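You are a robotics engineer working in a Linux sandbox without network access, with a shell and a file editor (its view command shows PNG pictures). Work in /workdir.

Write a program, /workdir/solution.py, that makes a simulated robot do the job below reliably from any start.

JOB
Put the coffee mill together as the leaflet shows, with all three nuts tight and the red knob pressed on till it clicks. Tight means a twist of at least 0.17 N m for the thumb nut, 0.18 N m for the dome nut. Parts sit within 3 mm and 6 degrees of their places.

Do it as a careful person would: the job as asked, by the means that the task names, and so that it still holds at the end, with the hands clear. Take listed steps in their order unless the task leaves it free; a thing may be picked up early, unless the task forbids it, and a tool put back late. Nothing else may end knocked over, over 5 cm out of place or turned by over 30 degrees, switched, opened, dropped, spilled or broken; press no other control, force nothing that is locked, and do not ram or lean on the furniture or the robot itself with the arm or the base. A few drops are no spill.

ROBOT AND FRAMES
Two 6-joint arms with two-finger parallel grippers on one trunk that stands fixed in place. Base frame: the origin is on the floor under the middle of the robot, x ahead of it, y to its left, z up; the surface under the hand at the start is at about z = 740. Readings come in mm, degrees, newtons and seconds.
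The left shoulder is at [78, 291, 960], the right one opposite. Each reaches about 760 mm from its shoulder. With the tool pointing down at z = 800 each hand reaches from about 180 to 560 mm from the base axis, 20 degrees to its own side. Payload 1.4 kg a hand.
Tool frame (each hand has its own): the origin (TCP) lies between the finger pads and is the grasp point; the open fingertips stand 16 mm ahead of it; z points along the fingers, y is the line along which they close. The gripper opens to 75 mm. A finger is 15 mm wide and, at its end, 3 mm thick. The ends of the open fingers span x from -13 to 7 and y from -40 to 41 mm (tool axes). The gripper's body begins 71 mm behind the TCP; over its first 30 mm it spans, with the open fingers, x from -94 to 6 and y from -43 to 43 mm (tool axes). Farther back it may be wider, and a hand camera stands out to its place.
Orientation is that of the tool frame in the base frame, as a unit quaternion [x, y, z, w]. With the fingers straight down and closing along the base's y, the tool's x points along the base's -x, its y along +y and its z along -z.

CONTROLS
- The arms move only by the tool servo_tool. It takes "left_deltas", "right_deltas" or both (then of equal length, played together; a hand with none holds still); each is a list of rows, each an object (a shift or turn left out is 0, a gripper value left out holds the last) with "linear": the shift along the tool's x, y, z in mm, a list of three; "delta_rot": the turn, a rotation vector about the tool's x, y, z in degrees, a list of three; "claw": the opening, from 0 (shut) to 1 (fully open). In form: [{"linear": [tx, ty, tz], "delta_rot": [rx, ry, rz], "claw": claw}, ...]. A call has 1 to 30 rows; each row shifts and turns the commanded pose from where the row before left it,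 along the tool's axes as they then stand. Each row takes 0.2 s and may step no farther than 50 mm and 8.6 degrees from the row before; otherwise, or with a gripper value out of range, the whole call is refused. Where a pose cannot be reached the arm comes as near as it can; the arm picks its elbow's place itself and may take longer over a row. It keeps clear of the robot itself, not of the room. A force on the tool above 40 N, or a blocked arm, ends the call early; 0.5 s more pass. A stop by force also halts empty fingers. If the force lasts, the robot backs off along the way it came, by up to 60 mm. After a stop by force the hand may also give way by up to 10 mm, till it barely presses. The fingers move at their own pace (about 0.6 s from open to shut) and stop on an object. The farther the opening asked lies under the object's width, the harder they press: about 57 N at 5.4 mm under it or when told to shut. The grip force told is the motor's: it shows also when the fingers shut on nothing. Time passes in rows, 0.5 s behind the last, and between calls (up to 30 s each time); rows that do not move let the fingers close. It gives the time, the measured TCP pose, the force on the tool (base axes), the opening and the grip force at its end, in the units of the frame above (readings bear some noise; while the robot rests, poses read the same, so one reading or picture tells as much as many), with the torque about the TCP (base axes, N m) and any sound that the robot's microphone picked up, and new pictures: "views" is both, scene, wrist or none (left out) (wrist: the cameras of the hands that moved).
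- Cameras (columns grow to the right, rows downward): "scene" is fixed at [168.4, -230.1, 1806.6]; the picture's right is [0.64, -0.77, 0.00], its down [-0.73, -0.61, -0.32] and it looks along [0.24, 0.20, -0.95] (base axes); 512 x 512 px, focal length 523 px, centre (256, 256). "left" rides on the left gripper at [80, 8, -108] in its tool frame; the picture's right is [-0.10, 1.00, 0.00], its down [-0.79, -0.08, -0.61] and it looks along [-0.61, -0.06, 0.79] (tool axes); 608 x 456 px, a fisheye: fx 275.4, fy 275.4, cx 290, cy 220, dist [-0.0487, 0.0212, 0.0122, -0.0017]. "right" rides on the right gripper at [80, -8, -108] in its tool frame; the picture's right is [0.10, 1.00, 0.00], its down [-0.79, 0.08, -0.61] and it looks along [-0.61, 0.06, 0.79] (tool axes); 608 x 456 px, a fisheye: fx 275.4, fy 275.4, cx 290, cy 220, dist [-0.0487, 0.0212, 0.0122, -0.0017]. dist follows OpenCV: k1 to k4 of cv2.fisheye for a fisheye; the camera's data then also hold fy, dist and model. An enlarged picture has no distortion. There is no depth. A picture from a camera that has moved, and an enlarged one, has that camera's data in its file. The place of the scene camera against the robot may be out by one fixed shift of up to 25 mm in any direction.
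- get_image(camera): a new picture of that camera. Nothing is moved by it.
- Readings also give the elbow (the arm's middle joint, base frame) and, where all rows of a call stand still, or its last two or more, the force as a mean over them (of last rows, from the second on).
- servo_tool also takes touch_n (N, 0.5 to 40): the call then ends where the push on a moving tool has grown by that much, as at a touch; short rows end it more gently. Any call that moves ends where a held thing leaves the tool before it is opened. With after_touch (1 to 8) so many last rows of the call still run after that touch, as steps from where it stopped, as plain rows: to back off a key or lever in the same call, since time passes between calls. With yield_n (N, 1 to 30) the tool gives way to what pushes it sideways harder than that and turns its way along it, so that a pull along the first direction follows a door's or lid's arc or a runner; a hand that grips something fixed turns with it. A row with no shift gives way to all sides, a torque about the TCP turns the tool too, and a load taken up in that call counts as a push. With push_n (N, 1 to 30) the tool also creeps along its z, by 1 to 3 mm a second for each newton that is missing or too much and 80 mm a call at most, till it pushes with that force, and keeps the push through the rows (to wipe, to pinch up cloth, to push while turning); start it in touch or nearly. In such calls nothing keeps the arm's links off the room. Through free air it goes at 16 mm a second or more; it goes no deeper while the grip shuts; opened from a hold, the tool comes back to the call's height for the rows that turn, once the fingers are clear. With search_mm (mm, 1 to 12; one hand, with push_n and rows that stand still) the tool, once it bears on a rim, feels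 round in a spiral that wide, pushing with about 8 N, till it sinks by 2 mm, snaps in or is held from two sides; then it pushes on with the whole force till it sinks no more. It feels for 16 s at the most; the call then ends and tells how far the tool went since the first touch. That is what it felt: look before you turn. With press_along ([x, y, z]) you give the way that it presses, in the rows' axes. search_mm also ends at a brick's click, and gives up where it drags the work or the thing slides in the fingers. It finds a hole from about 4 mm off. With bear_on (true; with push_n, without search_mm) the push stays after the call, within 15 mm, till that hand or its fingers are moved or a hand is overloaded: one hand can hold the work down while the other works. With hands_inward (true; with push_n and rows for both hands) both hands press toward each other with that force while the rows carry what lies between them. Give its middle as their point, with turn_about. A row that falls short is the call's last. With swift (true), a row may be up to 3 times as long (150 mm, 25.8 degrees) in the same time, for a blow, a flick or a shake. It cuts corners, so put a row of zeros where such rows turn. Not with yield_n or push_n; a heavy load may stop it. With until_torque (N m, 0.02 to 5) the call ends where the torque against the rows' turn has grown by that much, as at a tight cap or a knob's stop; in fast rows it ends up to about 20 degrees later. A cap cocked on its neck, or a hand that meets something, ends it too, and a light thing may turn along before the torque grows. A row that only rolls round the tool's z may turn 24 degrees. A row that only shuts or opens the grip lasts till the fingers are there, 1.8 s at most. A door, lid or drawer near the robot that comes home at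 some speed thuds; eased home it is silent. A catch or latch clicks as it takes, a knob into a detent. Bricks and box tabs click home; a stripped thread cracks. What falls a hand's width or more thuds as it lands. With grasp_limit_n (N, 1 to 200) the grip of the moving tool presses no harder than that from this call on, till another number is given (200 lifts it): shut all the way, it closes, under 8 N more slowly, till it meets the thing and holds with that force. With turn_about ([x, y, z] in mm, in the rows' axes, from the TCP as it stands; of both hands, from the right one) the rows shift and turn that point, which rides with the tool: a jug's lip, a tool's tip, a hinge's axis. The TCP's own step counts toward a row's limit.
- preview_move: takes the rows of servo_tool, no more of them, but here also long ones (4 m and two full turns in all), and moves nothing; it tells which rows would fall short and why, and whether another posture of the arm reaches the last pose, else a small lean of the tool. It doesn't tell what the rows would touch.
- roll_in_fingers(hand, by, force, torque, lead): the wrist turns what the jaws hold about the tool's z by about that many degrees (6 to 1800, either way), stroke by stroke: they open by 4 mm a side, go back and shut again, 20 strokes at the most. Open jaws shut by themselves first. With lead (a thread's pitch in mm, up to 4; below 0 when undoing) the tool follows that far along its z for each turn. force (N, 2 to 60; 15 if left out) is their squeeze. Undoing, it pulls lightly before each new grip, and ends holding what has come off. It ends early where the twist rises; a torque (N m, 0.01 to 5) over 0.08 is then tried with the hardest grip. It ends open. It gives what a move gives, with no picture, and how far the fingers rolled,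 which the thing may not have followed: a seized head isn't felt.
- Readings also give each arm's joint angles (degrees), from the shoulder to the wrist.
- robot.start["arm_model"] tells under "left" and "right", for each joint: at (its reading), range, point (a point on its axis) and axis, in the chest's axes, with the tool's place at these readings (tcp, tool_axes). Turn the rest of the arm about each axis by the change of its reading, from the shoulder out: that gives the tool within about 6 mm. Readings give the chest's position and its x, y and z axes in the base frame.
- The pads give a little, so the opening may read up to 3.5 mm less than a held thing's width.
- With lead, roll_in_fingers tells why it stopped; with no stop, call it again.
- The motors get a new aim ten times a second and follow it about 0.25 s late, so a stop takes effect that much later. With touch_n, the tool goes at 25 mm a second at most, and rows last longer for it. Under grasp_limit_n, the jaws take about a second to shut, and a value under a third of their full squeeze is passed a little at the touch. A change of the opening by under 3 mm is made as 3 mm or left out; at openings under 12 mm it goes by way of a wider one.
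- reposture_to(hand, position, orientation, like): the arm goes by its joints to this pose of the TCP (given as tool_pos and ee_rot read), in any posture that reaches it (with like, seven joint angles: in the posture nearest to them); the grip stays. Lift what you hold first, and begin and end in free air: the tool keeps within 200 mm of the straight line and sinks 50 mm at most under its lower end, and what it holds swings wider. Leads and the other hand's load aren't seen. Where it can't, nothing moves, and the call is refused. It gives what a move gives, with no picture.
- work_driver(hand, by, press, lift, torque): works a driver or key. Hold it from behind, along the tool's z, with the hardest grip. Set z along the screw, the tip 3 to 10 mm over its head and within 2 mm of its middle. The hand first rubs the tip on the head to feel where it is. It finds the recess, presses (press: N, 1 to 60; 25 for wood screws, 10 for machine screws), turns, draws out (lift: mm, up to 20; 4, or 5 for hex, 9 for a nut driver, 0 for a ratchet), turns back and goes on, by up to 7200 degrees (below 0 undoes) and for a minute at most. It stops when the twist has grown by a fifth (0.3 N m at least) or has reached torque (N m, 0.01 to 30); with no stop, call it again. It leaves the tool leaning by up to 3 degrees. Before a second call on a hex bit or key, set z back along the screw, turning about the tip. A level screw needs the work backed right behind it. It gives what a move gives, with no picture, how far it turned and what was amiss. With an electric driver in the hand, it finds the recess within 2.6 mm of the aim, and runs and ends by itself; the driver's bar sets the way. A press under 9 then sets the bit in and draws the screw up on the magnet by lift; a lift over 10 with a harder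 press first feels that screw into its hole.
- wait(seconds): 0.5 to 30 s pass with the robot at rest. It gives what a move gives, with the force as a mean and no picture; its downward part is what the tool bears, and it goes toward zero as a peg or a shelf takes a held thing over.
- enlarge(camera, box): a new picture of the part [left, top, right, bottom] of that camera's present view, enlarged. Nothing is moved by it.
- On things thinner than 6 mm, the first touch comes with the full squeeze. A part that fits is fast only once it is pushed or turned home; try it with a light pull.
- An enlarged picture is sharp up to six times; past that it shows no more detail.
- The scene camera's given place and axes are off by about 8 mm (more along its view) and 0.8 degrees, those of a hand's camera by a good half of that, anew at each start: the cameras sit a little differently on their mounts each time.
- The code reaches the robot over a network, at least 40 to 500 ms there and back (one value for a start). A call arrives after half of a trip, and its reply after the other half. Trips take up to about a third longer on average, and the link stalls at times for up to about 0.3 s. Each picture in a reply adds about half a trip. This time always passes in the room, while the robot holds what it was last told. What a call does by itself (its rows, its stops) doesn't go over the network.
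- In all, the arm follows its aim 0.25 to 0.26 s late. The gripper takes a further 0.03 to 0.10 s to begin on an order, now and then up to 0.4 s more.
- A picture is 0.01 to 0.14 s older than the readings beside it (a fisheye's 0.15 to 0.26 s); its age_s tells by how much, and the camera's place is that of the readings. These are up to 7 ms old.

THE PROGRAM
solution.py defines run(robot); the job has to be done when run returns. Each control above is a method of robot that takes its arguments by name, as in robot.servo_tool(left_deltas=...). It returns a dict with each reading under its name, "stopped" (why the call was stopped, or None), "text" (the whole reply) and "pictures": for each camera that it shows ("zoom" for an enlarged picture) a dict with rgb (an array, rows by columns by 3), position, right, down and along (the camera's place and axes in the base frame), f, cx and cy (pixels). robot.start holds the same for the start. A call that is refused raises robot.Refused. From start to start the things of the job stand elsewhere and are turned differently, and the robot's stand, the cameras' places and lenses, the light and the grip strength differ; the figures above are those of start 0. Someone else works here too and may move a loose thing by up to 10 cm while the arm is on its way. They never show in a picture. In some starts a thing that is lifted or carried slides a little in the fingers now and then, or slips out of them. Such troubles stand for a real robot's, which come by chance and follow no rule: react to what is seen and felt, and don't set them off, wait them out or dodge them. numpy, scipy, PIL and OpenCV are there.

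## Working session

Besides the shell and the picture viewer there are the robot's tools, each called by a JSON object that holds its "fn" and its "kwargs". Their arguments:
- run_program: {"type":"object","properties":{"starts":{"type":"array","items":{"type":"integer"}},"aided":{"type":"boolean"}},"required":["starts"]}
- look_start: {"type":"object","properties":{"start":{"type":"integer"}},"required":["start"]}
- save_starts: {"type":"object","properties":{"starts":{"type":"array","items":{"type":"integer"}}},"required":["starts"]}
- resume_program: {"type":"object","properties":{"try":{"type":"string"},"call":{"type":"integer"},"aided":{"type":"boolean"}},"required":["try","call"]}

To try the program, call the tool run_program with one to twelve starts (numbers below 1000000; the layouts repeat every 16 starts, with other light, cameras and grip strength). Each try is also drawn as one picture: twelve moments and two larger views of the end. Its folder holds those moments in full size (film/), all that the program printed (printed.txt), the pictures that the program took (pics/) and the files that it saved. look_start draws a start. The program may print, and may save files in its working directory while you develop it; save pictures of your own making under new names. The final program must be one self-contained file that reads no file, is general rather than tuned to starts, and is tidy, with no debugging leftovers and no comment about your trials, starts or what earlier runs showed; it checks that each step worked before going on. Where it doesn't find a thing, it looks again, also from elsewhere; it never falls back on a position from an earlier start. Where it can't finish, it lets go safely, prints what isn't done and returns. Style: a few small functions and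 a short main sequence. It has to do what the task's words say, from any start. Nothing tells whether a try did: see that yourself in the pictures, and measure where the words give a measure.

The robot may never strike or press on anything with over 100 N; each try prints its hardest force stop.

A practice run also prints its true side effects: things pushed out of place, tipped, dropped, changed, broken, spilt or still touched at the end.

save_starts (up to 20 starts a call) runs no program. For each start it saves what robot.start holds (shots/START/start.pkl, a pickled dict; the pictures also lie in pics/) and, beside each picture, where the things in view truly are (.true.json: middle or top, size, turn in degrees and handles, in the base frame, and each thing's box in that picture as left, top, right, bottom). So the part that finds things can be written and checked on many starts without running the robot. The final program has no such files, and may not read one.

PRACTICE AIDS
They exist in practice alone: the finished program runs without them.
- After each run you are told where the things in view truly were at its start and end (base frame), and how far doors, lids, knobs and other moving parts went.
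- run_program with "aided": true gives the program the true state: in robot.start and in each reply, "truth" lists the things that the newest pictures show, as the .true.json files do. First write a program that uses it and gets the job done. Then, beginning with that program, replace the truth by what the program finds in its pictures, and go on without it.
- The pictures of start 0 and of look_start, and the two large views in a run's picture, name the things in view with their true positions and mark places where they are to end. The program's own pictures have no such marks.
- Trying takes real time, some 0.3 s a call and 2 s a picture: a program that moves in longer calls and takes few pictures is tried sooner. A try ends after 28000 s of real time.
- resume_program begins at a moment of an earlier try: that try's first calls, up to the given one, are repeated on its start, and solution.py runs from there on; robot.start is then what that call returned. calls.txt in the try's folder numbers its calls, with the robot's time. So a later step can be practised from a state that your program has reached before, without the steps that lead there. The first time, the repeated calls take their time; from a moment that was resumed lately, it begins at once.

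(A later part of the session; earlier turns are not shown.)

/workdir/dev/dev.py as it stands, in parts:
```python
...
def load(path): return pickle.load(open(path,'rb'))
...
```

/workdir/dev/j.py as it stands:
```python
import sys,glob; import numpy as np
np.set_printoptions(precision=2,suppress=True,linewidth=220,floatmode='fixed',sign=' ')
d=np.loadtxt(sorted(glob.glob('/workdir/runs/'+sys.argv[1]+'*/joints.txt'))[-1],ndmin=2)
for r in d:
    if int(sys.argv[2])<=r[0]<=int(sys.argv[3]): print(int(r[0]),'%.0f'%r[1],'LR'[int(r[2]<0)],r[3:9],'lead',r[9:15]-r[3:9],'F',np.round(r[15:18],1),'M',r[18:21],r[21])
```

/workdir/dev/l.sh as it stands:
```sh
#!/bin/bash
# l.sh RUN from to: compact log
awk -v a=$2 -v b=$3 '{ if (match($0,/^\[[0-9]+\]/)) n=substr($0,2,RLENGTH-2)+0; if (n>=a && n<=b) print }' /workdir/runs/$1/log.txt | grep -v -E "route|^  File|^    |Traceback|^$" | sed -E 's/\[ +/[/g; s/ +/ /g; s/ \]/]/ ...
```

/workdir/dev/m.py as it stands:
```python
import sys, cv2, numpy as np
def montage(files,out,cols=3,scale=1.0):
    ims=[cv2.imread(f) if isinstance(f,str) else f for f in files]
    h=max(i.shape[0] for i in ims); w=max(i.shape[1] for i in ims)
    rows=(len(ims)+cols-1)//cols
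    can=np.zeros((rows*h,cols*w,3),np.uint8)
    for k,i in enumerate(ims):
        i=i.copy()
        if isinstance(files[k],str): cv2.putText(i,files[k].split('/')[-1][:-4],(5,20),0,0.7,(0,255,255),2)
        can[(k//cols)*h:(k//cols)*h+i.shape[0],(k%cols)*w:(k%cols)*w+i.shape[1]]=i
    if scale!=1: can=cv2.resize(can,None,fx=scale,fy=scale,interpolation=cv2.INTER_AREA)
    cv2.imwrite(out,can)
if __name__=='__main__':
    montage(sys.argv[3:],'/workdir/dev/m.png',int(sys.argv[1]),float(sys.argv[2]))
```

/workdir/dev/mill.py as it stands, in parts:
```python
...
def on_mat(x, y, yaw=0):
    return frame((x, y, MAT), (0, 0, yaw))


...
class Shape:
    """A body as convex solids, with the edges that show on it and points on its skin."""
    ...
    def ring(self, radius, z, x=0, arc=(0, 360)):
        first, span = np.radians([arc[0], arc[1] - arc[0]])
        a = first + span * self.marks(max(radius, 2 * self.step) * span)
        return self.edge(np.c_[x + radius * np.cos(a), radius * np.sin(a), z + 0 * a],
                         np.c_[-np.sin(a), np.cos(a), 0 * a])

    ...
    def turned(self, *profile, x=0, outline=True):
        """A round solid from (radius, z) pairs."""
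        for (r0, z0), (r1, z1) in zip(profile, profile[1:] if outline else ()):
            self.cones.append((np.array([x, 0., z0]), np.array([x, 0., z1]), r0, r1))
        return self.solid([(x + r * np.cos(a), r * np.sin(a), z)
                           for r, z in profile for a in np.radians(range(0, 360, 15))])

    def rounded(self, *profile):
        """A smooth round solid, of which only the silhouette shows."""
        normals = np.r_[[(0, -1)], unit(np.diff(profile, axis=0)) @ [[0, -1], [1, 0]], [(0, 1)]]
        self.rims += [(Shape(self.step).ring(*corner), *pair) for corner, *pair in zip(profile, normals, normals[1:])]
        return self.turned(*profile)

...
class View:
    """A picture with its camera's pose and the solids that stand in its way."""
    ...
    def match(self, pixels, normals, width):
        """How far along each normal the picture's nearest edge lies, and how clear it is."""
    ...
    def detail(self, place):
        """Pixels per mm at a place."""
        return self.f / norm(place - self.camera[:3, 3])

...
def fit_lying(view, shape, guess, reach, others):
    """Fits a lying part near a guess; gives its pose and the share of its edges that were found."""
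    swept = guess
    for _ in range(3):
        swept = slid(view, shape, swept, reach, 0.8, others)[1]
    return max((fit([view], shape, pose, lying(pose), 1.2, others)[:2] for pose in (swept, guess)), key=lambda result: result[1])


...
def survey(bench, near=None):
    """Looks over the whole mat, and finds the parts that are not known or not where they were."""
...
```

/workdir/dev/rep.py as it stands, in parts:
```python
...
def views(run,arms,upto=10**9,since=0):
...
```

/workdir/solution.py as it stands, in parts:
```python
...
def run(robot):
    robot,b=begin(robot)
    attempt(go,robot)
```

View /workdir/dev/m.png

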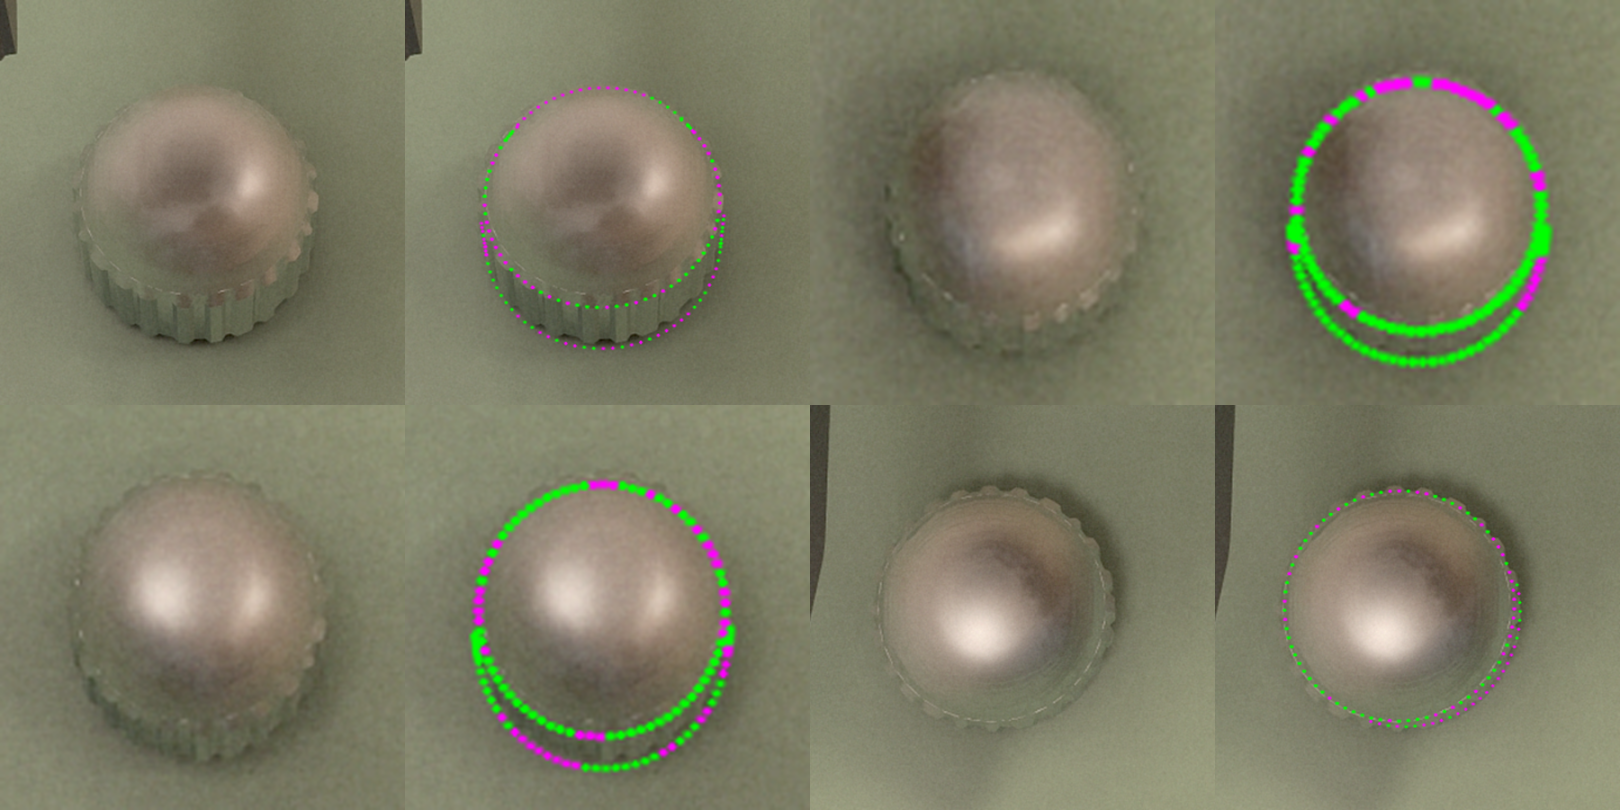

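```bash
cd /workdir/dev; cat > t.py <<'E'
from rep import *
import re
def shrunk(v,place,cap):
    s=min(1,cap/v.detail(place))
    if s==1: return v
    w=View(dict(rgb=cv2.resize(v.rgb,None,fx=s,fy=s,interpolation=cv2.INTER_AREA),f=v.f*s,cx=(v.centre[0]+.5)*s,cy=(v.centre[1]+.5)*s),v.camera,v.screens); w.arm=v.arm
    return w
D2=Shape(1).turned((12.65, 0.5), (12.65, 9.4)).ring(12.65, 0.4).ring(12.4, 9.9).rounded((12.0, 10), (11.2, 13), (9.5, 15.5), (5.5, 17), (0.5, 17.7))
for run in('030_start1','030_start2','030_start5','030_start6','030_start8','030_start11','030_start13'):
    n,b=load(f'/workdir/runs/{run}/survey.pkl')
    rows=[re.match(r'\[(\d+)\] (\w+) (.*?) #.* at \[(.*?)\] lean (\S+)',l) for l in open(f'/workdir/runs/{run}/log.txt')]
    rows=[(int(m[1]),m[2],m[3],np.array(m[4].split(),float)) for m in rows if m and m[2] in('locate','inspected') and (m[3]=='dome nut' or run=='030_start1' and m[3] in('thumb nut','bush','collar','lid'))]
    for n,tag,kind,p in rows:
        v=views(run,b.arms,n,n)[n]; p=np.array([*p[:2],748]); out=[]
        for cap in(99,4,3,2.2,1.6):
            w=shrunk(v,p,cap)
            for sh in ([SHAPES[kind],D2] if kind=='dome nut' else [SHAPES[kind]]):
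                T,f=fit_lying(w,sh,on_mat(*p[:2]),10,[]); out.append('%.2f'%f)
            T2,f2=fit_lying(w,sh,on_mat(*p[:2]+(26,8)),6,[]); out.append('(%.1f,%.1f) x%.2f |'%(*(T[:2,3]-p[:2]),f2))
        print(run[4:],n,tag[:3],kind[:5],'%.1f'%v.detail(p),*out)
E
python t.py
```

```text
start1 62 ins colla 2.5 0.82 (-0.2,-0.0) x0.06 | 0.82 (-0.2,-0.0) x0.06 | 0.82 (-0.2,-0.0) x0.06 | 0.82 (-0.3,-0.0) x0.06 | 0.84 (-0.2,-0.0) x0.07 |
start1 64 ins thumb 2.5 0.75 (0.1,0.1) x0.10 | 0.75 (0.1,0.1) x0.10 | 0.75 (0.1,0.1) x0.10 | 0.68 (0.3,0.1) x0.10 | 0.69 (0.4,0.2) x0.13 |
start1 68 ins thumb 2.5 0.89 (-0.0,0.1) x0.05 | 0.89 (-0.0,0.1) x0.05 | 0.89 (-0.0,0.1) x0.05 | 0.89 (0.0,0.1) x0.06 | 0.85 (0.1,0.2) x0.07 |
start1 70 ins dome  2.5 0.72 0.71 (-0.4,-0.1) x0.11 | 0.72 0.71 (-0.4,-0.1) x0.11 | 0.72 0.71 (-0.4,-0.1) x0.11 | 0.75 0.72 (-0.4,-0.1) x0.10 | 0.80 0.78 (-0.4,-0.2) x0.16 |
start1 72 ins dome  3.2 0.67 0.68 (-0.7,0.1) x0.08 | 0.67 0.68 (-0.7,0.1) x0.08 | 0.71 0.72 (-0.7,0.1) x0.08 | 0.79 0.80 (-0.8,0.1) x0.10 | 0.81 0.79 (-0.8,0.3) x0.12 |
start1 77 ins lid 2.5 0.90 (0.0,-0.1) x0.36 | 0.90 (0.0,-0.1) x0.36 | 0.90 (0.0,-0.1) x0.36 | 0.91 (0.0,-0.1) x0.33 | 0.94 (0.0,-0.1) x0.33 |
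start1 90 ins bush 2.5 0.99 (-0.0,0.0) x0.07 | 0.99 (-0.0,0.0) x0.07 | 0.99 (-0.0,0.0) x0.07 | 0.99 (0.0,0.0) x0.06 | 0.97 (0.1,0.1) x0.08 |
start1 204 loc bush 7.3 0.93 (0.0,0.0) x0.11 | 0.95 (-0.0,0.2) x0.12 | 0.96 (-0.0,0.4) x0.17 | 0.97 (-0.0,0.6) x0.18 | 0.96 (-0.0,0.8) x0.23 |
start1 208 loc bush 9.4 0.92 (-0.0,0.1) x0.20 | 0.94 (-0.0,0.2) x0.22 | 0.95 (-0.0,0.5) x0.30 | 0.95 (-0.0,0.9) x0.42 | 0.95 (-0.1,1.4) x0.49 |
start1 239 loc lid 4.6 0.07 (0.1,0.0) x0.14 | 0.07 (1.0,-1.5) x0.13 | 0.07 (1.0,-1.3) x0.13 | 0.09 (-2.3,-15.4) x0.17 | 0.11 (-2.4,-15.3) x0.18 |
start1 263 ins lid 2.5 0.89 (-0.0,0.0) x0.41 | 0.89 (-0.0,0.0) x0.41 | 0.89 (-0.0,0.0) x0.41 | 0.90 (0.0,0.0) x0.40 | 0.93 (0.0,0.0) x0.40 |
start1 267 loc lid 4.5 0.96 (-0.0,0.0) x0.27 | 0.95 (-0.0,0.0) x0.28 | 0.96 (-0.0,0.0) x0.27 | 0.93 (0.1,-0.0) x0.30 | 0.90 (0.2,-0.1) x0.33 |
start1 273 loc lid 5.8 0.92 (0.0,-0.0) x0.34 | 0.94 (0.0,-0.0) x0.39 | 0.95 (0.1,-0.0) x0.44 | 0.95 (0.4,-0.1) x0.49 | 0.94 (0.8,-0.3) x0.52 |
start1 304 loc colla 7.5 0.87 (-0.0,-0.0) x0.09 | 0.90 (0.2,0.0) x0.11 | 0.90 (0.4,0.0) x0.13 | 0.90 (0.7,0.1) x0.15 | 0.90 (0.9,0.1) x0.24 |
start1 308 loc colla 9.7 0.88 (0.0,-0.0) x0.09 | 0.94 (0.4,0.0) x0.15 | 0.94 (0.7,0.0) x0.19 | 0.96 (1.0,0.1) x0.20 | 0.95 (1.1,0.1) x0.26 |
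start1 366 loc dome  7.9 0.48 0.50 (-0.5,0.1) x0.06 | 0.74 0.72 (-0.5,0.2) x0.10 | 0.81 0.77 (-0.6,0.2) x0.12 | 0.84 0.83 (-0.7,-0.0) x0.19 | 0.87 0.87 (-0.7,-0.0) x0.24 |
start1 387 ins dome  2.5 0.70 0.70 (-0.2,-0.3) x0.10 | 0.70 0.70 (-0.2,-0.3) x0.10 | 0.70 0.70 (-0.2,-0.3) x0.10 | 0.77 0.73 (-0.3,-0.3) x0.10 | 0.80 0.79 (-0.1,-0.2) x0.11 |
start1 389 ins dome  3.2 0.59 0.58 (2.3,0.7) x0.10 | 0.59 0.58 (2.3,0.7) x0.10 | 0.71 0.60 (2.4,0.7) x0.10 | 0.66 0.77 (2.7,-0.2) x0.13 | 0.76 0.74 (2.3,0.3) x0.14 |
start1 392 loc dome  8.3 0.56 0.56 (1.4,0.0) x0.23 | 0.68 0.70 (1.0,0.0) x0.28 | 0.74 0.75 (0.9,-0.0) x0.34 | 0.78 0.77 (0.8,-0.1) x0.42 | 0.81 0.79 (0.4,-0.0) x0.51 |
start2 87 ins dome  2.4 0.61 0.63 (-0.5,-0.3) x0.05 | 0.61 0.63 (-0.5,-0.3) x0.05 | 0.61 0.63 (-0.5,-0.3) x0.05 | 0.61 0.66 (-0.6,-0.4) x0.08 | 0.72 0.72 (-0.5,-0.2) x0.13 |
start2 89 ins dome  3.2 0.69 0.70 (-0.4,0.2) x0.09 | 0.69 0.70 (-0.4,0.2) x0.09 | 0.69 0.70 (-0.3,0.2) x0.10 | 0.76 0.76 (-0.3,0.2) x0.11 | 0.79 0.79 (-0.4,0.3) x0.13 |
start5 69 ins dome  2.4 0.74 0.71 (-0.4,-0.0) x0.13 | 0.74 0.71 (-0.4,-0.0) x0.13 | 0.74 0.71 (-0.4,-0.0) x0.13 | 0.73 0.72 (-0.4,-0.1) x0.13 | 0.76 0.78 (-0.5,0.0) x0.16 |
start5 71 ins dome  3.1 0.70 0.66 (-0.2,0.6) x0.12 | 0.70 0.66 (-0.2,0.6) x0.12 | 0.69 0.66 (-0.2,0.6) x0.12 | 0.75 0.74 (-0.5,0.2) x0.14 | 0.81 0.78 (-0.8,0.6) x0.16 |
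start6 74 ins dome  2.5 0.70 0.65 (-0.5,-0.1) x0.08 | 0.70 0.65 (-0.5,-0.1) x0.08 | 0.70 0.65 (-0.5,-0.1) x0.08 | 0.72 0.69 (-0.5,0.0) x0.08 | 0.82 0.79 (-0.3,-0.2) x0.11 |
start6 76 ins dome  3.3 0.65 0.62 (-0.3,-0.5) x0.08 | 0.65 0.62 (-0.3,-0.5) x0.08 | 0.66 0.64 (-0.3,-0.3) x0.08 | 0.78 0.76 (-0.1,-0.2) x0.13 | 0.86 0.84 (-0.0,-0.2) x0.12 |
start8 73 ins dome  2.5 0.72 0.70 (-0.5,-0.1) x0.13 | 0.72 0.70 (-0.5,-0.1) x0.13 | 0.72 0.70 (-0.5,-0.1) x0.13 | 0.72 0.71 (-0.5,-0.1) x0.14 | 0.74 0.74 (-0.7,-0.2) x0.14 |
start8 75 ins dome  3.2 0.62 0.60 (-1.1,1.5) x0.10 | 0.62 0.60 (-1.1,1.5) x0.10 | 0.62 0.61 (-0.3,0.3) x0.11 | 0.67 0.70 (-0.7,-0.1) x0.13 | 0.79 0.78 (-1.1,0.7) x0.15 |
start11 68 ins dome  2.6 0.80 0.77 (0.0,0.3) x0.76 | 0.80 0.77 (0.0,0.3) x0.76 | 0.80 0.77 (0.0,0.3) x0.76 | 0.84 0.81 (-0.0,0.2) x0.16 | 0.90 0.88 (-0.1,0.1) x0.88 |
start13 69 ins dome  2.4 0.74 0.71 (-0.3,-0.3) x0.12 | 0.74 0.71 (-0.3,-0.3) x0.12 | 0.74 0.71 (-0.3,-0.3) x0.12 | 0.76 0.74 (-0.3,-0.3) x0.11 | 0.86 0.84 (-0.2,-0.1) x0.14 |
start13 71 ins dome  3.2 0.73 0.68 (0.0,0.2) x0.20 | 0.73 0.68 (0.0,0.2) x0.20 | 0.73 0.69 (0.0,0.7) x0.21 | 0.80 0.77 (-0.2,0.6) x0.26 | 0.88 0.86 (-0.2,0.7) x0.27 |
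```

```bash
cd /workdir/dev; grep -n "fetch crank" ../runs/030_*/log.txt; for r in 6 1; do echo == $r; n=$(grep "square \[" ../runs/030_start$r/log.txt | head -1 | sed -E 's/\[([0-9]+)\].*/\1/'); W=200 ./l.sh 030_start$r $n $((n+50)) | head -44; done
```

```text
../runs/030_start1/log.txt:257:[337] fetch crank right 8.0
../runs/030_start11/log.txt:245:[324] fetch crank right 0.0
../runs/030_start6/log.txt:266:[356] fetch crank left 0.0
== 6
[356] refit mill #88 0.86 d[0.3 -0.4 0.9 -0.2 0 0.1] at [275.9 38.8 740.5] lean 0.2
[356] base spindle #89 0.78 d[0 0 -0 -0 0 5.4] at [275.6 39.6 819.9] lean 0.4
[356] square [0.74 0.71 0.64 0.51 0.45 0.44 0.43 0.38 0.47 0.38 0.38 0.39 0.39 0.41 0.31 0.33 0.34 0.33 0.35 0.34 0.33 0.36 0.41 0.46 0.5 0.56 0.64 0.76 0.79 0.71]
[356] square spindle #90 0.79 d[0 -0 0 0 0 -0] at [275.6 39.6 819.9] lean 0.4
[356] fetch crank left 0.0
[361] locate crank #91 0.87 d[-3.5 2 0.1 -0 0 0.4] at [292.6 -70.5 740.2] lean 0.1
[365] locate crank #92 0.84 d[2.1 -1.8 0 0 0.1 -0.5] at [290.5 -72 740.3] lean 0.0
[368] shut crank 20.7 [0.23 -0.14 -0.64 -0.42 -0.61 0.27]
[370] refit crank #93 0.75 d[0.8 -0.2 -0.3 0.1 0.3 0.3] at [289.4 -71.9 756.8] lean 0.5
[373] refit mill #94 0.88 d[0.4 -0.9 -0.2 -0.2 -0.1 -0.1] at [274.5 38.6 740.3] lean 0.3
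[373] base spindle #95 0.85 d[0 0.1 -0 -0.1 0 2.7] at [274.5 39.4 819.7] lean 0.4
[373] refit crank #96 0.77 d[0.3 0.1 -0.6 0.2 -0.3 0.5] at [275.1 36.4 940.3] lean 0.7
[373] miss [0.21 -2.29 27.58 0.19 -0.36 -2.72]
[378] refit mill #97 0.89 d[-0.3 0.3 -0.3 0 -0 0.1] at [274.9 38.8 740] lean 0.3
[378] base spindle #98 0.87 d[0.1 0 -0 -0 0.1 0.6] at [274.9 39.7 819.4] lean 0.3
[378] refit crank #99 0.77 d[0.1 -0.1 -0.1 0.1 -0.1 -0] at [274.7 38.7 935.3] lean 0.8
[378] miss [-0.17 -0.38 22.96 0.39 -0.39 -0.87]
[379] lower 13 [-0.55 -1.25 12 0.09 -0.32 -0.48]
[380] lower -2 [0.12 -1.12 7.08 -0.11 -0.47 -0.37]
[381] lower -2 [-0.28 -1.31 6.97 -0.63 -0.68 -0.24]
[382] lower -2 [-0.14 -1.35 7.06 -0.74 -0.63 -0.24]
[383] lower -2 [0.07 -1.22 7.05 -0.74 -0.63 -0.18]
[387] refit mill #100 0.96 d[1.1 -1 0.1 -0.3 -0 -0.2] at [273.1 38 740] lean 0.6
[387] mounted crank #101 0.52 d[0.3 0.2 0.3 -0.2 0 -1] at [274.6 37.9 919.8] lean 0.6 [0.4 -0.39 7.4 -0.89 -0.6 -1.14]
mill.Lost: the crank is not on its seat
!! 387 Lost('the crank is not on its seat')
== 1
[337] refit mill #95 0.88 d[-0.9 -1.6 -0.2 -0.1 -0.3 -0] at [290.6 62.8 739.5] lean 0.4
[337] base spindle #96 0.86 d[-0 0 -0 -0 -0 1.1] at [291 63.2 818.4] lean 0.4
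[337] square [0.91 0.86 0.79 0.75 0.64 0.55 0.5 0.49 0.45 0.46 0.5 0.47 0.45 0.43 0.49 0.46 0.43 0.42 0.42 0.4 0.35 0.38 0.37 0.4 0.41 0.44 0.54 0.62 0.71 0.78]
[337] square spindle #97 0.91 d[-0 0 -0 0 0 0] at [291 63.2 818.4] lean 0.4
[337] fetch crank right 8.0
[340] locate crank #98 0.92 d[-0.7 1.2 -0.5 -0 -0.2 0.3] at [353.6 -184.2 740.8] lean 0.4
[344] locate crank #99 0.90 d[-0.6 0.1 -0 -0 -0 -0.1] at [354.2 -184 740.7] lean 0.4
[346] shut crank 20.9 [0.14 -0.03 -0.42 0.07 0.17 0.15]
[348] refit crank #100 0.89 d[-0 -0.1 -0.5 -0.1 0.1 0] at [356.1 -183 760.9] lean 0.1
[350] refit mill #101 0.90 d[0.5 1.8 0.8 0.2 0.5 0.1] at [292.8 63.4 740.3] lean 0.2
[350] base spindle #102 0.80 d[-0 -0.1 -0 0.2 -0 -1.5] at [292.9 63.1 819.2] lean 0.5
[350] refit crank #103 0.90 d[-0.1 -0 -0.2 0.1 0.2 -0.1] at [293.4 63.3 938.4] lean 0.6
[350] miss [-1.52 0.33 26.25 0.44 -0.83 0.93]
[356] refit mill #104 0.90 d[0.4 -0.1 -0.5 -0.1 -0.1 0.1] at [292.6 62.9 739.8] lean 0.0
[356] base spindle #105 0.76 d[-0.1 -0 -0 0 -0.1 0.6] at [292.8 62.7 818.6] lean 0.4
[356] refit crank #106 0.86 d[-0 -0.1 -0.2 0.1 0.2 -0] at [292.2 62.6 933.8] lean 0.6
[356] miss [-0.12 0.05 22.21 0.11 0.1 -1.25]
[357] lower 13 [-0.68 0.44 12.03 0.12 0.03 -0.13]
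[358] lower -2 [-0.5 0.59 -0.62 0.05 0.27 -0.09]
[362] refit mill #107 0.91 d[-0.6 -0.8 0.4 0 0.2 -0] at [291.8 63.6 740.2] lean 0.2
[362] mounted crank #108 0.61 d[0.1 0.3 -0.4 1.5 0.6 1.9] at [291.6 63.2 911.4] lean 2.1 [-0.49 -0.11 -0.63 1.57 0.86 1.78]
== checkpoint 9 362
clock 734.1 841.6
[362] fetch dome nut left 0.0
[366] locate dome nut #109 0.46 d[0.4 0.6 0.5 -0 -0.1 0.2] at [355.3 -76.6 739] lean 0.1
!! the dome nut is not where it was
[387] inspected dome nut #110 0.70 d[0 -0 -0 0 -0 -0] at [354.6 -78 739.1] lean 0.1 [355 -75 740]
```

```bash
cd /workdir/dev; R=../runs; python m.py 3 1 $R/030_start6/v/090.jpg $R/030_start6/v/099.jpg $R/030_start6/v/101.jpg $R/030_start1/v/097.jpg $R/030_start1/v/106.jpg $R/030_start1/v/108.jpg; python j.py 030_start6 378 386; W=170 ./l.sh 030_start11 324 380 | head -40
```

```text
379 866 L [-47.58  23.24  84.30  69.34  -1.55  24.89] lead [ 0.27 -0.31 -0.24  0.15 -0.24  0.03] F [ 0.70 -0.90 -1.50] M [ 0.01  0.05 -0.02] 20.7
380 868 L [-47.48  23.13  85.54  67.95  -1.51  24.90] lead [ 0.15  0.13  1.47 -1.75 -0.28  0.04] F [ 4.20 -4.40  6.60] M [ 0.12  0.09 -0.02] 20.7
381 872 L [-47.47  22.55  86.33  67.20  -1.67  25.02] lead [ 0.14  0.71  0.69 -1.00 -0.12 -0.08] F [ 1.20 -0.50  4.50] M [ 0.00  0.07  0.02] 20.7
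382 875 L [-47.41  22.50  86.36  67.14  -1.77  24.85] lead [ 0.08  0.75  0.65 -0.94 -0.02  0.09] F [ 1.90 -0.50  5.10] M [ 0.06  0.13 -0.01] 20.7
383 879 L [-47.36  22.51  86.36  67.14  -1.77  24.92] lead [ 0.04  0.75  0.66 -0.94 -0.02  0.02] F [ 0.80 -0.10  3.50] M [ 0.01  0.07 -0.01] 20.7
384 880 L [-47.32  22.47  86.32  67.22  -1.77  24.99] lead [ 0.02 -0.13 -0.03 -0.21 -0.05 -0.08] F [ 1.20 -0.60  0.50] M [-0.03 -0.01  0.00] 20.7
385 881 L [-47.30  22.50  86.30  67.21  -1.77  24.96] lead [-0.00 -0.16 -0.01 -0.20 -0.05 -0.06] F [ 1.40 -0.90 -0.10] M [ 0.06  0.03  0.00] 34.5
386 883 L [-47.39  22.12  81.09  72.69  -1.55  24.71] lead [ 0.01 -0.04 -0.13 -0.05 -0.17  0.17] F [-1.80  1.80 -0.90] M [-0.02 -0.04  0.00] 34.5
[324] refit mill #94 0.86 d[-0.4 -2 0.9 -0 0.3 -0.1] at [283.6 -38 739.9] lean 0.4
[324] base spindle #95 0.82 d[-0 0.1 0 -0.1 0 -3] at [283.9 -38.3 818.7] lean 0.2
[324] square [0.8 0.7 0.6 0.54 0.48 0.41 0.39 0.38 0.3 0.27 0.33 0.33 0.36 0.36 0.36 0.36 0.42 0.41 0.4 0.37 0.37 0.37 0.38 0.38 0.41 0.43 0.5 0.55 0.6 0.77]
[324] square spindle #96 0.80 d[-0 -0 -0 0 -0 0] at [283.9 -38.3 818.7] lean 0.2
[324] fetch crank right 0.0
[328] locate crank #97 0.89 d[-2.3 1 -0.1 -0 -0 -0.1] at [297.7 -269.6 740.1] lean 0.0
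[332] locate crank #98 0.87 d[-0.7 -0.5 0.1 0.1 0.1 0.2] at [298.5 -269 740.3] lean 0.1
[341] shut crank 20.5 [0.64 -0.33 -1.09 0.56 0.38 -0.04]
[343] refit crank #99 0.58 d[1.6 -2.3 1.5 -0.1 -0.3 -0.4] at [298.4 -264.4 762.7] lean 0.6
[345] refit mill #100 0.90 d[1.5 -0.6 0.4 0.2 -0.2 -0.2] at [285.6 -37.8 740.4] lean 0.5
[345] base spindle #101 0.89 d[0 0 -0 -0 0 -2.2] at [285.6 -38.5 819.1] lean 0.3
[345] refit crank #102 0.61 d[0.4 -0.3 -0.8 0.2 -0 0] at [285.5 -34.4 939.9] lean 0.4
[345] miss [-2.07 -4.29 27.75 -0.05 0.03 2.29]
[349] refit mill #103 0.89 d[-2.2 2.8 -0.4 0.1 0.1 0.3] at [282.7 -35.3 740] lean 0.6
[349] base spindle #104 0.78 d[0 0 -0 -0 0 -0.9] at [282.9 -36.1 818.7] lean 0.5
[349] refit crank #105 0.62 d[0.3 -0.2 -0.7 0.1 -0 0] at [285.1 -38.8 933.9] lean 0.6
[349] miss [-0.74 2.49 22.24 0.94 0.27 0.34]
[354] refit mill #106 0.91 d[0 -0.7 -0.3 -0.2 0.1 -0.1] at [282.7 -36.3 739.7] lean 0.5
[354] base spindle #107 0.81 d[0 0 -0 -0 0 -1.5] at [283 -36.8 818.4] lean 0.4
[354] refit crank #108 0.62 d[0.2 -0.2 -0.4 0.1 0 0] at [283 -36.4 935] lean 0.8
[354] miss [0.16 -1.03 23.53 -0.28 0.59 0.69]
[356] refit mill #109 0.93 d[0 0.1 0.5 0 -0.1 0] at [282.8 -36.1 740.2] lean 0.5
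[356] base spindle #110 0.90 d[0 -0 -0 0 0 0.6] at [283 -36.7 819] lean 0.4
[356] refit crank #111 0.64 d[0.1 -0.1 -0.3 -0 0.1 -0] at [283.5 -37.2 932.3] lean 0.3
[356] miss [0.02 -0.12 20.35 0.14 0.3 -0.25]
[357] lower 13 [-1.39 -1.52 11.8 -0.16 0.33 0.34]
[358] lower -2 [-2.95 0.69 9.13 0.39 0.95 -0.2]
[359] lower -2 [-2.64 0.84 8.69 0.14 1.4 -0.05]
[360] lower -2 [-3.19 0.52 8.34 0.02 1.62 -0.08]
[361] lower -2 [-2.72 0.07 8.33 -0.22 1.62 -0.07]
[365] refit mill #112 0.92 d[1.8 -1.6 -0.7 -0.2 -0 -0.1] at [285.1 -37.6 739.6] lean 0.3
[365] mounted crank #113 0.42 d[2.6 -0.3 -6.7 -0.2 -1.3 -0.9] at [285.6 -38.4 911.9] lean 0.7 [-0.01 0.33 0.59 -0.48 0.32 -0.95]
== checkpoint 9 365
clock 594.8 717.2
[365] carry dome nut right 16.0 16.07 [334.78 125 739.3] 0.0
mill.Failed: the right arm was held up: out of reach
== checkpoint 10 370
clock 737.3 743.6
[370] carry knob right 24.0 53.83 [320 -205 740] 0.0
[373] locate knob #114 0.78 d[1.5 -1.3 0.5 0 -0.4 -0.1] at [320.7 -158.5 747.7] lean 77.8
```

View /workdir/dev/m.png

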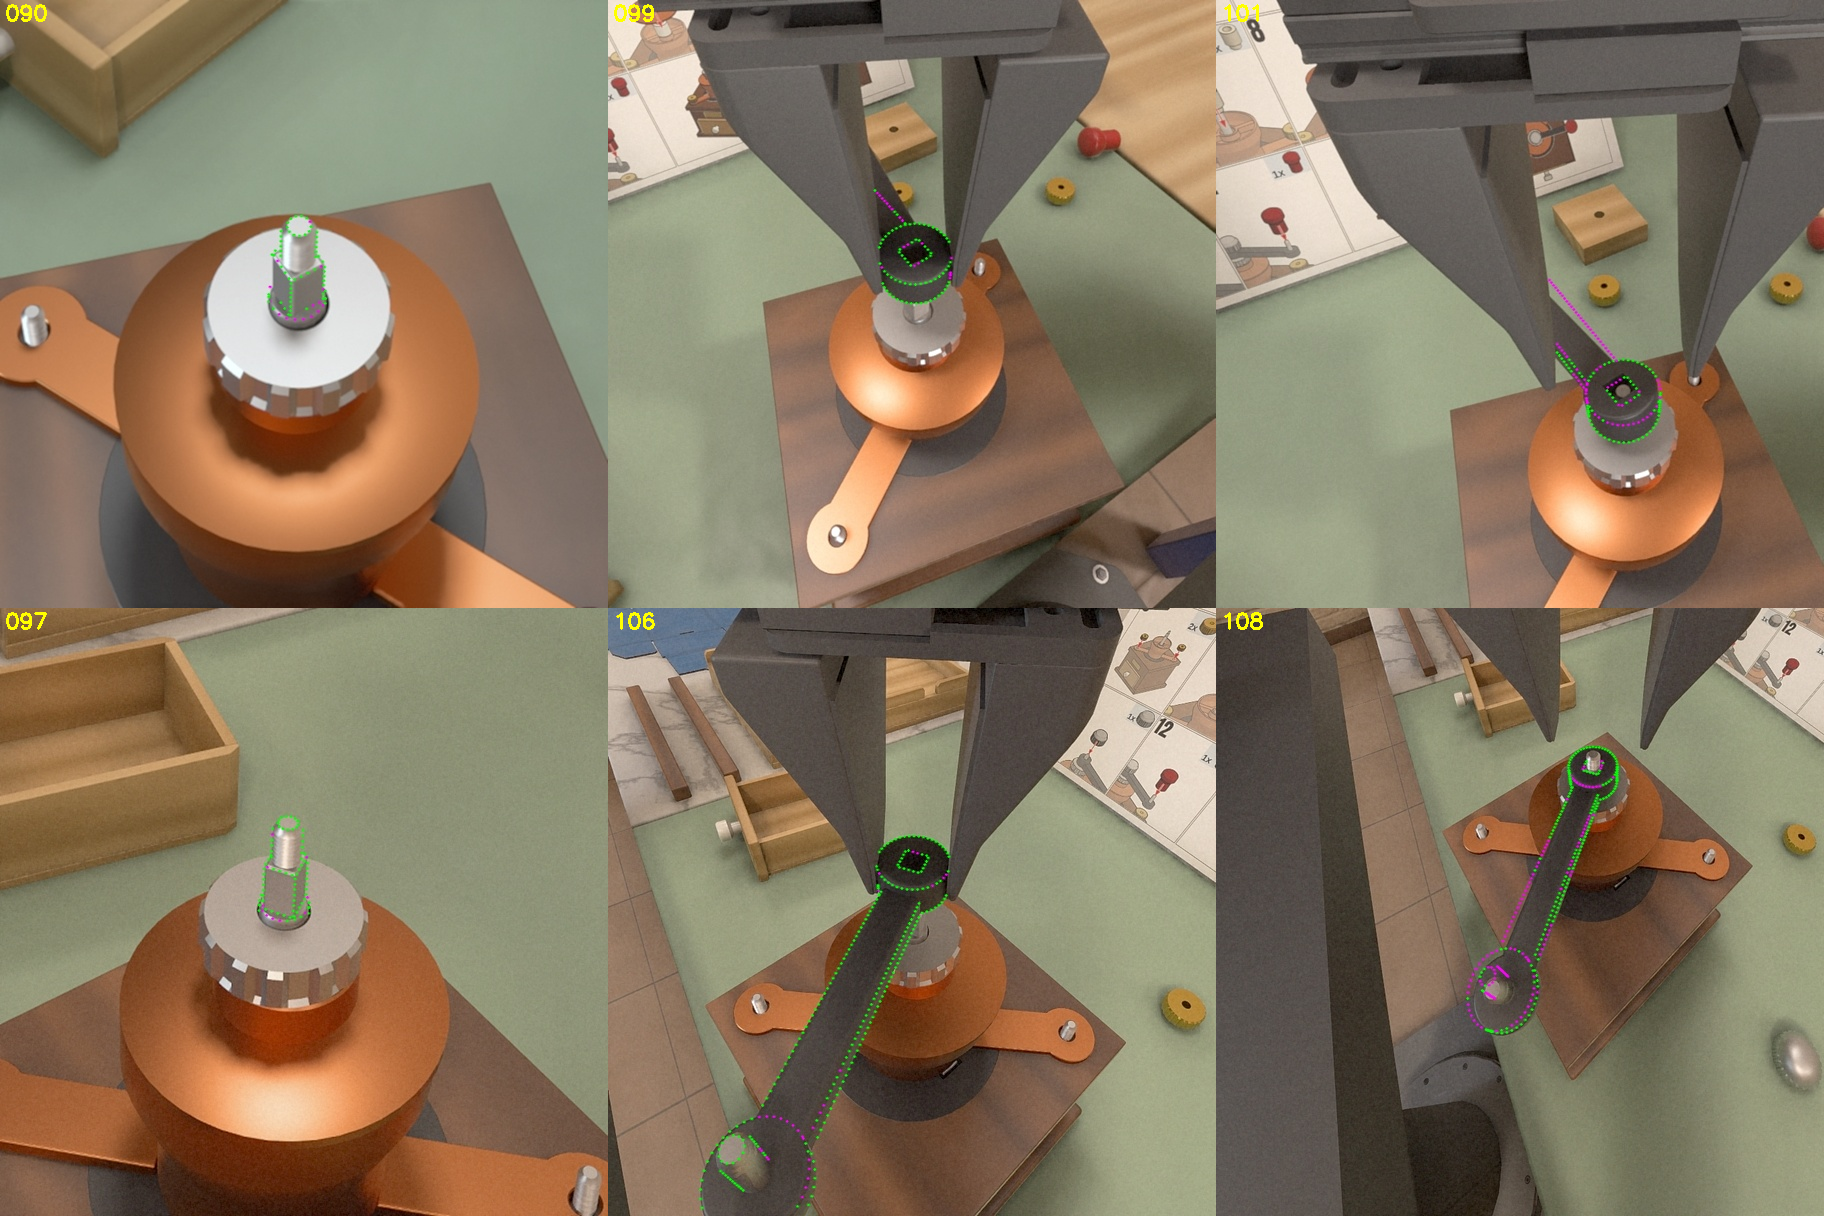

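```bash
cd /workdir/dev; R=../runs; n=$(grep "fetch drawer" ../runs/030_start13/log.txt | head -1 | sed -E 's/\[([0-9]+)\].*/\1/'); W=170 ./l.sh 030_start13 $n $((n+40)) | head -24; python j.py 030_start11 332 343
```

```text
[134] case case #25 0.95 d[1.4 8.8 -10.7 -0.3 -0.7 -0.3] at [387.4 162 738.5] lean 0.2
[134] fetch drawer left 8.0
[137] locate drawer #26 0.92 d[0.5 -0.2 -0.8 -0.1 0.1 -0] at [310.2 322.4 739] lean 0.2
[146] locate drawer #27 0.93 d[-0.6 0.8 0.2 0.2 0.1 0.1] at [311.1 323 739] lean 0.3
[149] shut drawer 7.4 [0.21 0.33 -0.07 -0.24 -0.26 0.03]
[151] refit drawer #28 0.94 d[0.7 -0.3 -0.1 0.1 0 -0.2] at [311.4 322.7 759.3] lean 0.5
[154] refit mill #29 0.92 d[0.2 -1.6 1 0.1 -0 0] at [388.6 161.1 739.5] lean 0.1
[154] refit drawer #30 0.65 d[3.6 -0.9 -2.8 0.2 -0.5 -0.3] at [513.7 34.9 750.8] lean 1.8
[154] miss [9.15 -2.35 115.48 0.34 -0.62 1.86]
[167] refit mill #31 0.90 d[0.3 0.4 0.9 0.3 -0.1 -0.1] at [388.3 161.9 740.5] lean 0.4
[167] refit drawer #32 0.66 d[-0 0.1 -0 0.6 0 0] at [505.5 31 751.7] lean 0.8
[167] miss [0.44 -1.52 113.62 -0.15 -0.21 0.76]
333 671 R [ 17.37  15.67 147.99  14.86  -0.78 109.92] lead [ 0.09 -0.02 -0.05 -0.74  0.12  0.11] F [-1.50  0.90  3.70] M [ 0.16 -0.11  0.05] 36.3
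334 672 R [ 17.44  15.63 147.96  14.93  -0.78 109.85] lead [ 0.01 -0.13  0.02 -0.75  0.31  0.06] F [ 0.00  0.90  0.20] M [ 0.11 -0.05  0.05] 36.3
335 674 R [ 17.38  15.64 147.95  14.93  -0.78 109.91] lead [ 0.14 -0.17 -0.00 -0.74  0.39 -0.07] F [-0.30  1.30  1.30] M [ 0.12 -0.07  0.05] 36.3
336 675 R [ 17.44  15.66 147.96  14.90  -0.78 109.85] lead [ 0.03 -0.19 -0.03 -0.70  0.48  0.05] F [-0.50  0.50  1.20] M [ 0.06 -0.07  0.03] 36.3
337 676 R [ 17.49  15.64 147.94  14.94  -0.78 109.80] lead [ 0.04 -0.15  0.01 -0.75  0.56  0.04] F [-1.20  0.40  0.60] M [ 0.07 -0.06  0.03] 36.3
338 677 R [ 17.59  15.63 147.96  14.93  -0.78 109.80] lead [-0.02 -0.16 -0.03 -0.73  0.65 -0.02] F [-0.20 -0.20 -0.50] M [ 0.09 -0.08  0.03] 36.3
339 679 R [ 17.60  15.56 148.01  14.87  -0.70 109.79] lead [ 0.07 -0.10 -0.06 -0.67  0.57  0.00] F [ 0.50 -0.10  0.80] M [ 0.02 -0.01  0.06] 36.3
340 680 R [ 17.61  15.60 147.96  14.89  -0.70 109.78] lead [ 0.08 -0.20  0.04 -0.74  0.57 -0.00] F [ 0.00 -0.20 -1.10] M [-0.11  0.04  0.01] 36.4
341 681 R [ 17.69  15.45 148.01  14.50  -0.86 109.71] lead [-0.00 -0.05 -0.01 -0.34  0.73  0.07] F [ 1.10 -0.80 -0.30] M [-0.09 -0.01  0.02] 20.5
342 682 R [ 17.67  10.16 146.66  20.75  -0.12 109.87] lead [-0.08  0.12  0.13 -0.46 -0.38 -0.08] F [-1.10 -1.20  0.60] M [ 0.01  0.01  0.07] 20.5
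```

```bash
cd /workdir/dev; R=../runs; python m.py 3 .8 $R/030_start11/v/098.jpg $R/030_start11/v/099.jpg $R/030_start11/v/111.jpg $R/030_start11/v/113.jpg $R/030_start13/v/028.jpg $R/030_start13/v/030.jpg; tail -5 $R/030_start13/log.txt | cut -c1-200;  python j.py 030_start13 150 175 | cut -c1-150
```

```text
  File "/workdir/dev/mill.py", line 1543, in enter
    raise Failed(f"the {self.part.kind} does not go in")
mill.Failed: the drawer does not go in

!! 256 Failed('the drawer does not go in')
150 376 L [ 24.49  15.77 133.12  38.83  -8.43  61.84] lead [ 0.10  0.36 -0.24 -0.11 -0.58 -0.26] F [ 1.60  0.50  0.10] M [-0.01  0.07 -0.02] 7.4
152 384 L [-11.53  31.74  79.11  75.61  -0.57 -27.95] lead [-29.20  33.07 -30.89  -5.25   7.02 -76.57] F [-8.90  2.10 -3.00] M [-0.02 -0.07  0.05] 7.4
153 390 L [ -40.83   64.69   49.11   69.92    7.47 -105.00] lead [ 0.10  0.12 -0.90  0.44 -1.03  0.49] F [ 0.60  0.50 -0.60] M [ 0.05 -0.01 -0.06] 7.0
155 393 L [ -40.97   65.26   47.27   71.50    6.37 -103.93] lead [ 0.05 -0.37 -0.21  0.00 -0.37 -0.05] F [-6.30  5.50 -1.50] M [-0.02 -0.10  0.02] 7.0
156 394 L [ -41.56   65.19   46.52   71.32    6.34 -102.93] lead [ 0.17  0.04  0.25  0.17  0.56  0.01] F [-1.50  1.20 -0.80] M [-0.05 -0.04 -0.04] 7.0
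157 396 L [ -41.07   65.19   47.27   71.85    6.38 -103.70] lead [ 0.05 -0.02 -0.39 -0.11  0.49 -0.01] F [-3.60  2.80 -1.10] M [-0.03  0.00  0.01] 7.0
158 398 L [ -41.01   62.47   52.71   67.88    6.19 -104.21] lead [ 0.22 -0.44  0.03  0.86 -0.19  0.11] F [ 0.00 -0.30 -1.00] M [ 0.05 -0.08 -0.03] 7.0
159 399 L [ -41.12   62.42   52.82   67.92    6.25 -104.20] lead [ 0.17  0.03 -0.31  1.14  0.47  0.33] F [-2.20  2.50 -1.20] M [-0.07 -0.02 -0.06] 7.0
160 400 L [ -41.16   62.53   52.60   68.14    6.31 -104.14] lead [ 0.10 -0.13  0.02  0.95  0.47  0.34] F [-1.90  2.70 -0.30] M [-0.07  0.02 -0.04] 7.0
161 402 L [ -41.16   62.53   52.60   68.14    6.31 -104.14] lead [ 0.06 -0.02 -0.20  1.17  0.53  0.49] F [-2.40  2.70 -1.30] M [-0.03 -0.05 -0.03] 7.0
162 403 L [ -41.15   62.46   52.70   68.12    6.30 -104.05] lead [ 0.04  0.05 -0.29  1.29  0.53  0.49] F [-0.90  2.40 -1.00] M [-0.10 -0.02 -0.06] 7.0
163 404 L [ -41.12   62.39   52.83   68.05    6.30 -104.08] lead [ 0.03  0.05 -0.33  1.43  0.52  0.56] F [ 0.60 -0.90 -0.50] M [-0.08 -0.04 -0.07] 7.0
164 406 L [ -41.07   62.45   52.69   68.13    6.30 -104.03] lead [ 0.01 -0.08 -0.06  1.25  0.53  0.51] F [ 2.30 -2.40 -0.20] M [-0.04 -0.03 -0.06] 7.0
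165 407 L [ -41.05   62.50   52.59   68.17    6.30 -104.04] lead [ 0.05 -0.07 -0.10  1.26  0.52  0.58] F [-2.50  1.90 -1.80] M [-0.12 -0.09 -0.01] 7.0
166 409 L [ -41.02   62.38   52.79   68.00    6.25 -104.08] lead [ 0.03  0.11 -0.40  1.51  0.58  0.68] F [ 1.80 -1.60 -0.90] M [-0.09 -0.06 -0.06] 7.0
168 411 L [ -40.97   61.92   53.59   67.30    6.16 -104.04] lead [ 0.19 -0.85  0.96  0.70 -0.09  0.16] F [ 4.90 -5.50 -0.40] M [ 0.07 -0.01 -0.01] 7.0
169 412 L [ -41.03   61.81   53.82   67.28    6.22 -104.08] lead [ 0.11  0.09 -0.43  1.58  0.46  0.51] F [-0.70  0.60 -1.50] M [-0.03  0.00 -0.04] 7.0
170 414 L [ -41.03   61.85   53.73   67.32    6.22 -104.08] lead [ 0.06 -0.06 -0.11  1.36  0.52  0.49] F [ 1.40 -2.10 -1.10] M [-0.06 -0.04 -0.05] 7.0
171 415 L [ -41.10   61.93   53.60   67.43    6.38 -104.00] lead [ 0.14 -0.10 -0.07  1.28  0.37  0.42] F [ 4.30 -3.40 -0.90] M [ 0.05 -0.02 -0.05] 7.0
172 416 L [ -41.13   62.02   53.41   67.65    6.18 -104.08] lead [ 0.09 -0.10 -0.01  1.16  0.72  0.60] F [-1.90  2.80 -0.20] M [-0.07 -0.02 -0.03] 7.0
173 418 L [ -41.19   61.84   53.70   67.39    6.21 -103.93] lead [ 0.12  0.17 -0.49  1.57  0.49  0.43] F [-0.60  1.70 -0.70] M [-0.12 -0.06 -0.05] 7.0
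174 419 L [ -41.14   61.82   53.73   67.37    6.22 -103.97] lead [ 0.02 -0.00 -0.23  1.42  0.52  0.36] F [-0.40  0.40 -1.00] M [-0.12 -0.02 -0.08] 7.0
175 421 L [ -41.13   61.81   53.72   67.39    6.22 -103.99] lead [ 0.04 -0.01 -0.18  1.38  0.52  0.34] F [-0.60  0.60 -1.20] M [-0.10 -0.08 -0.07] 7.0
```

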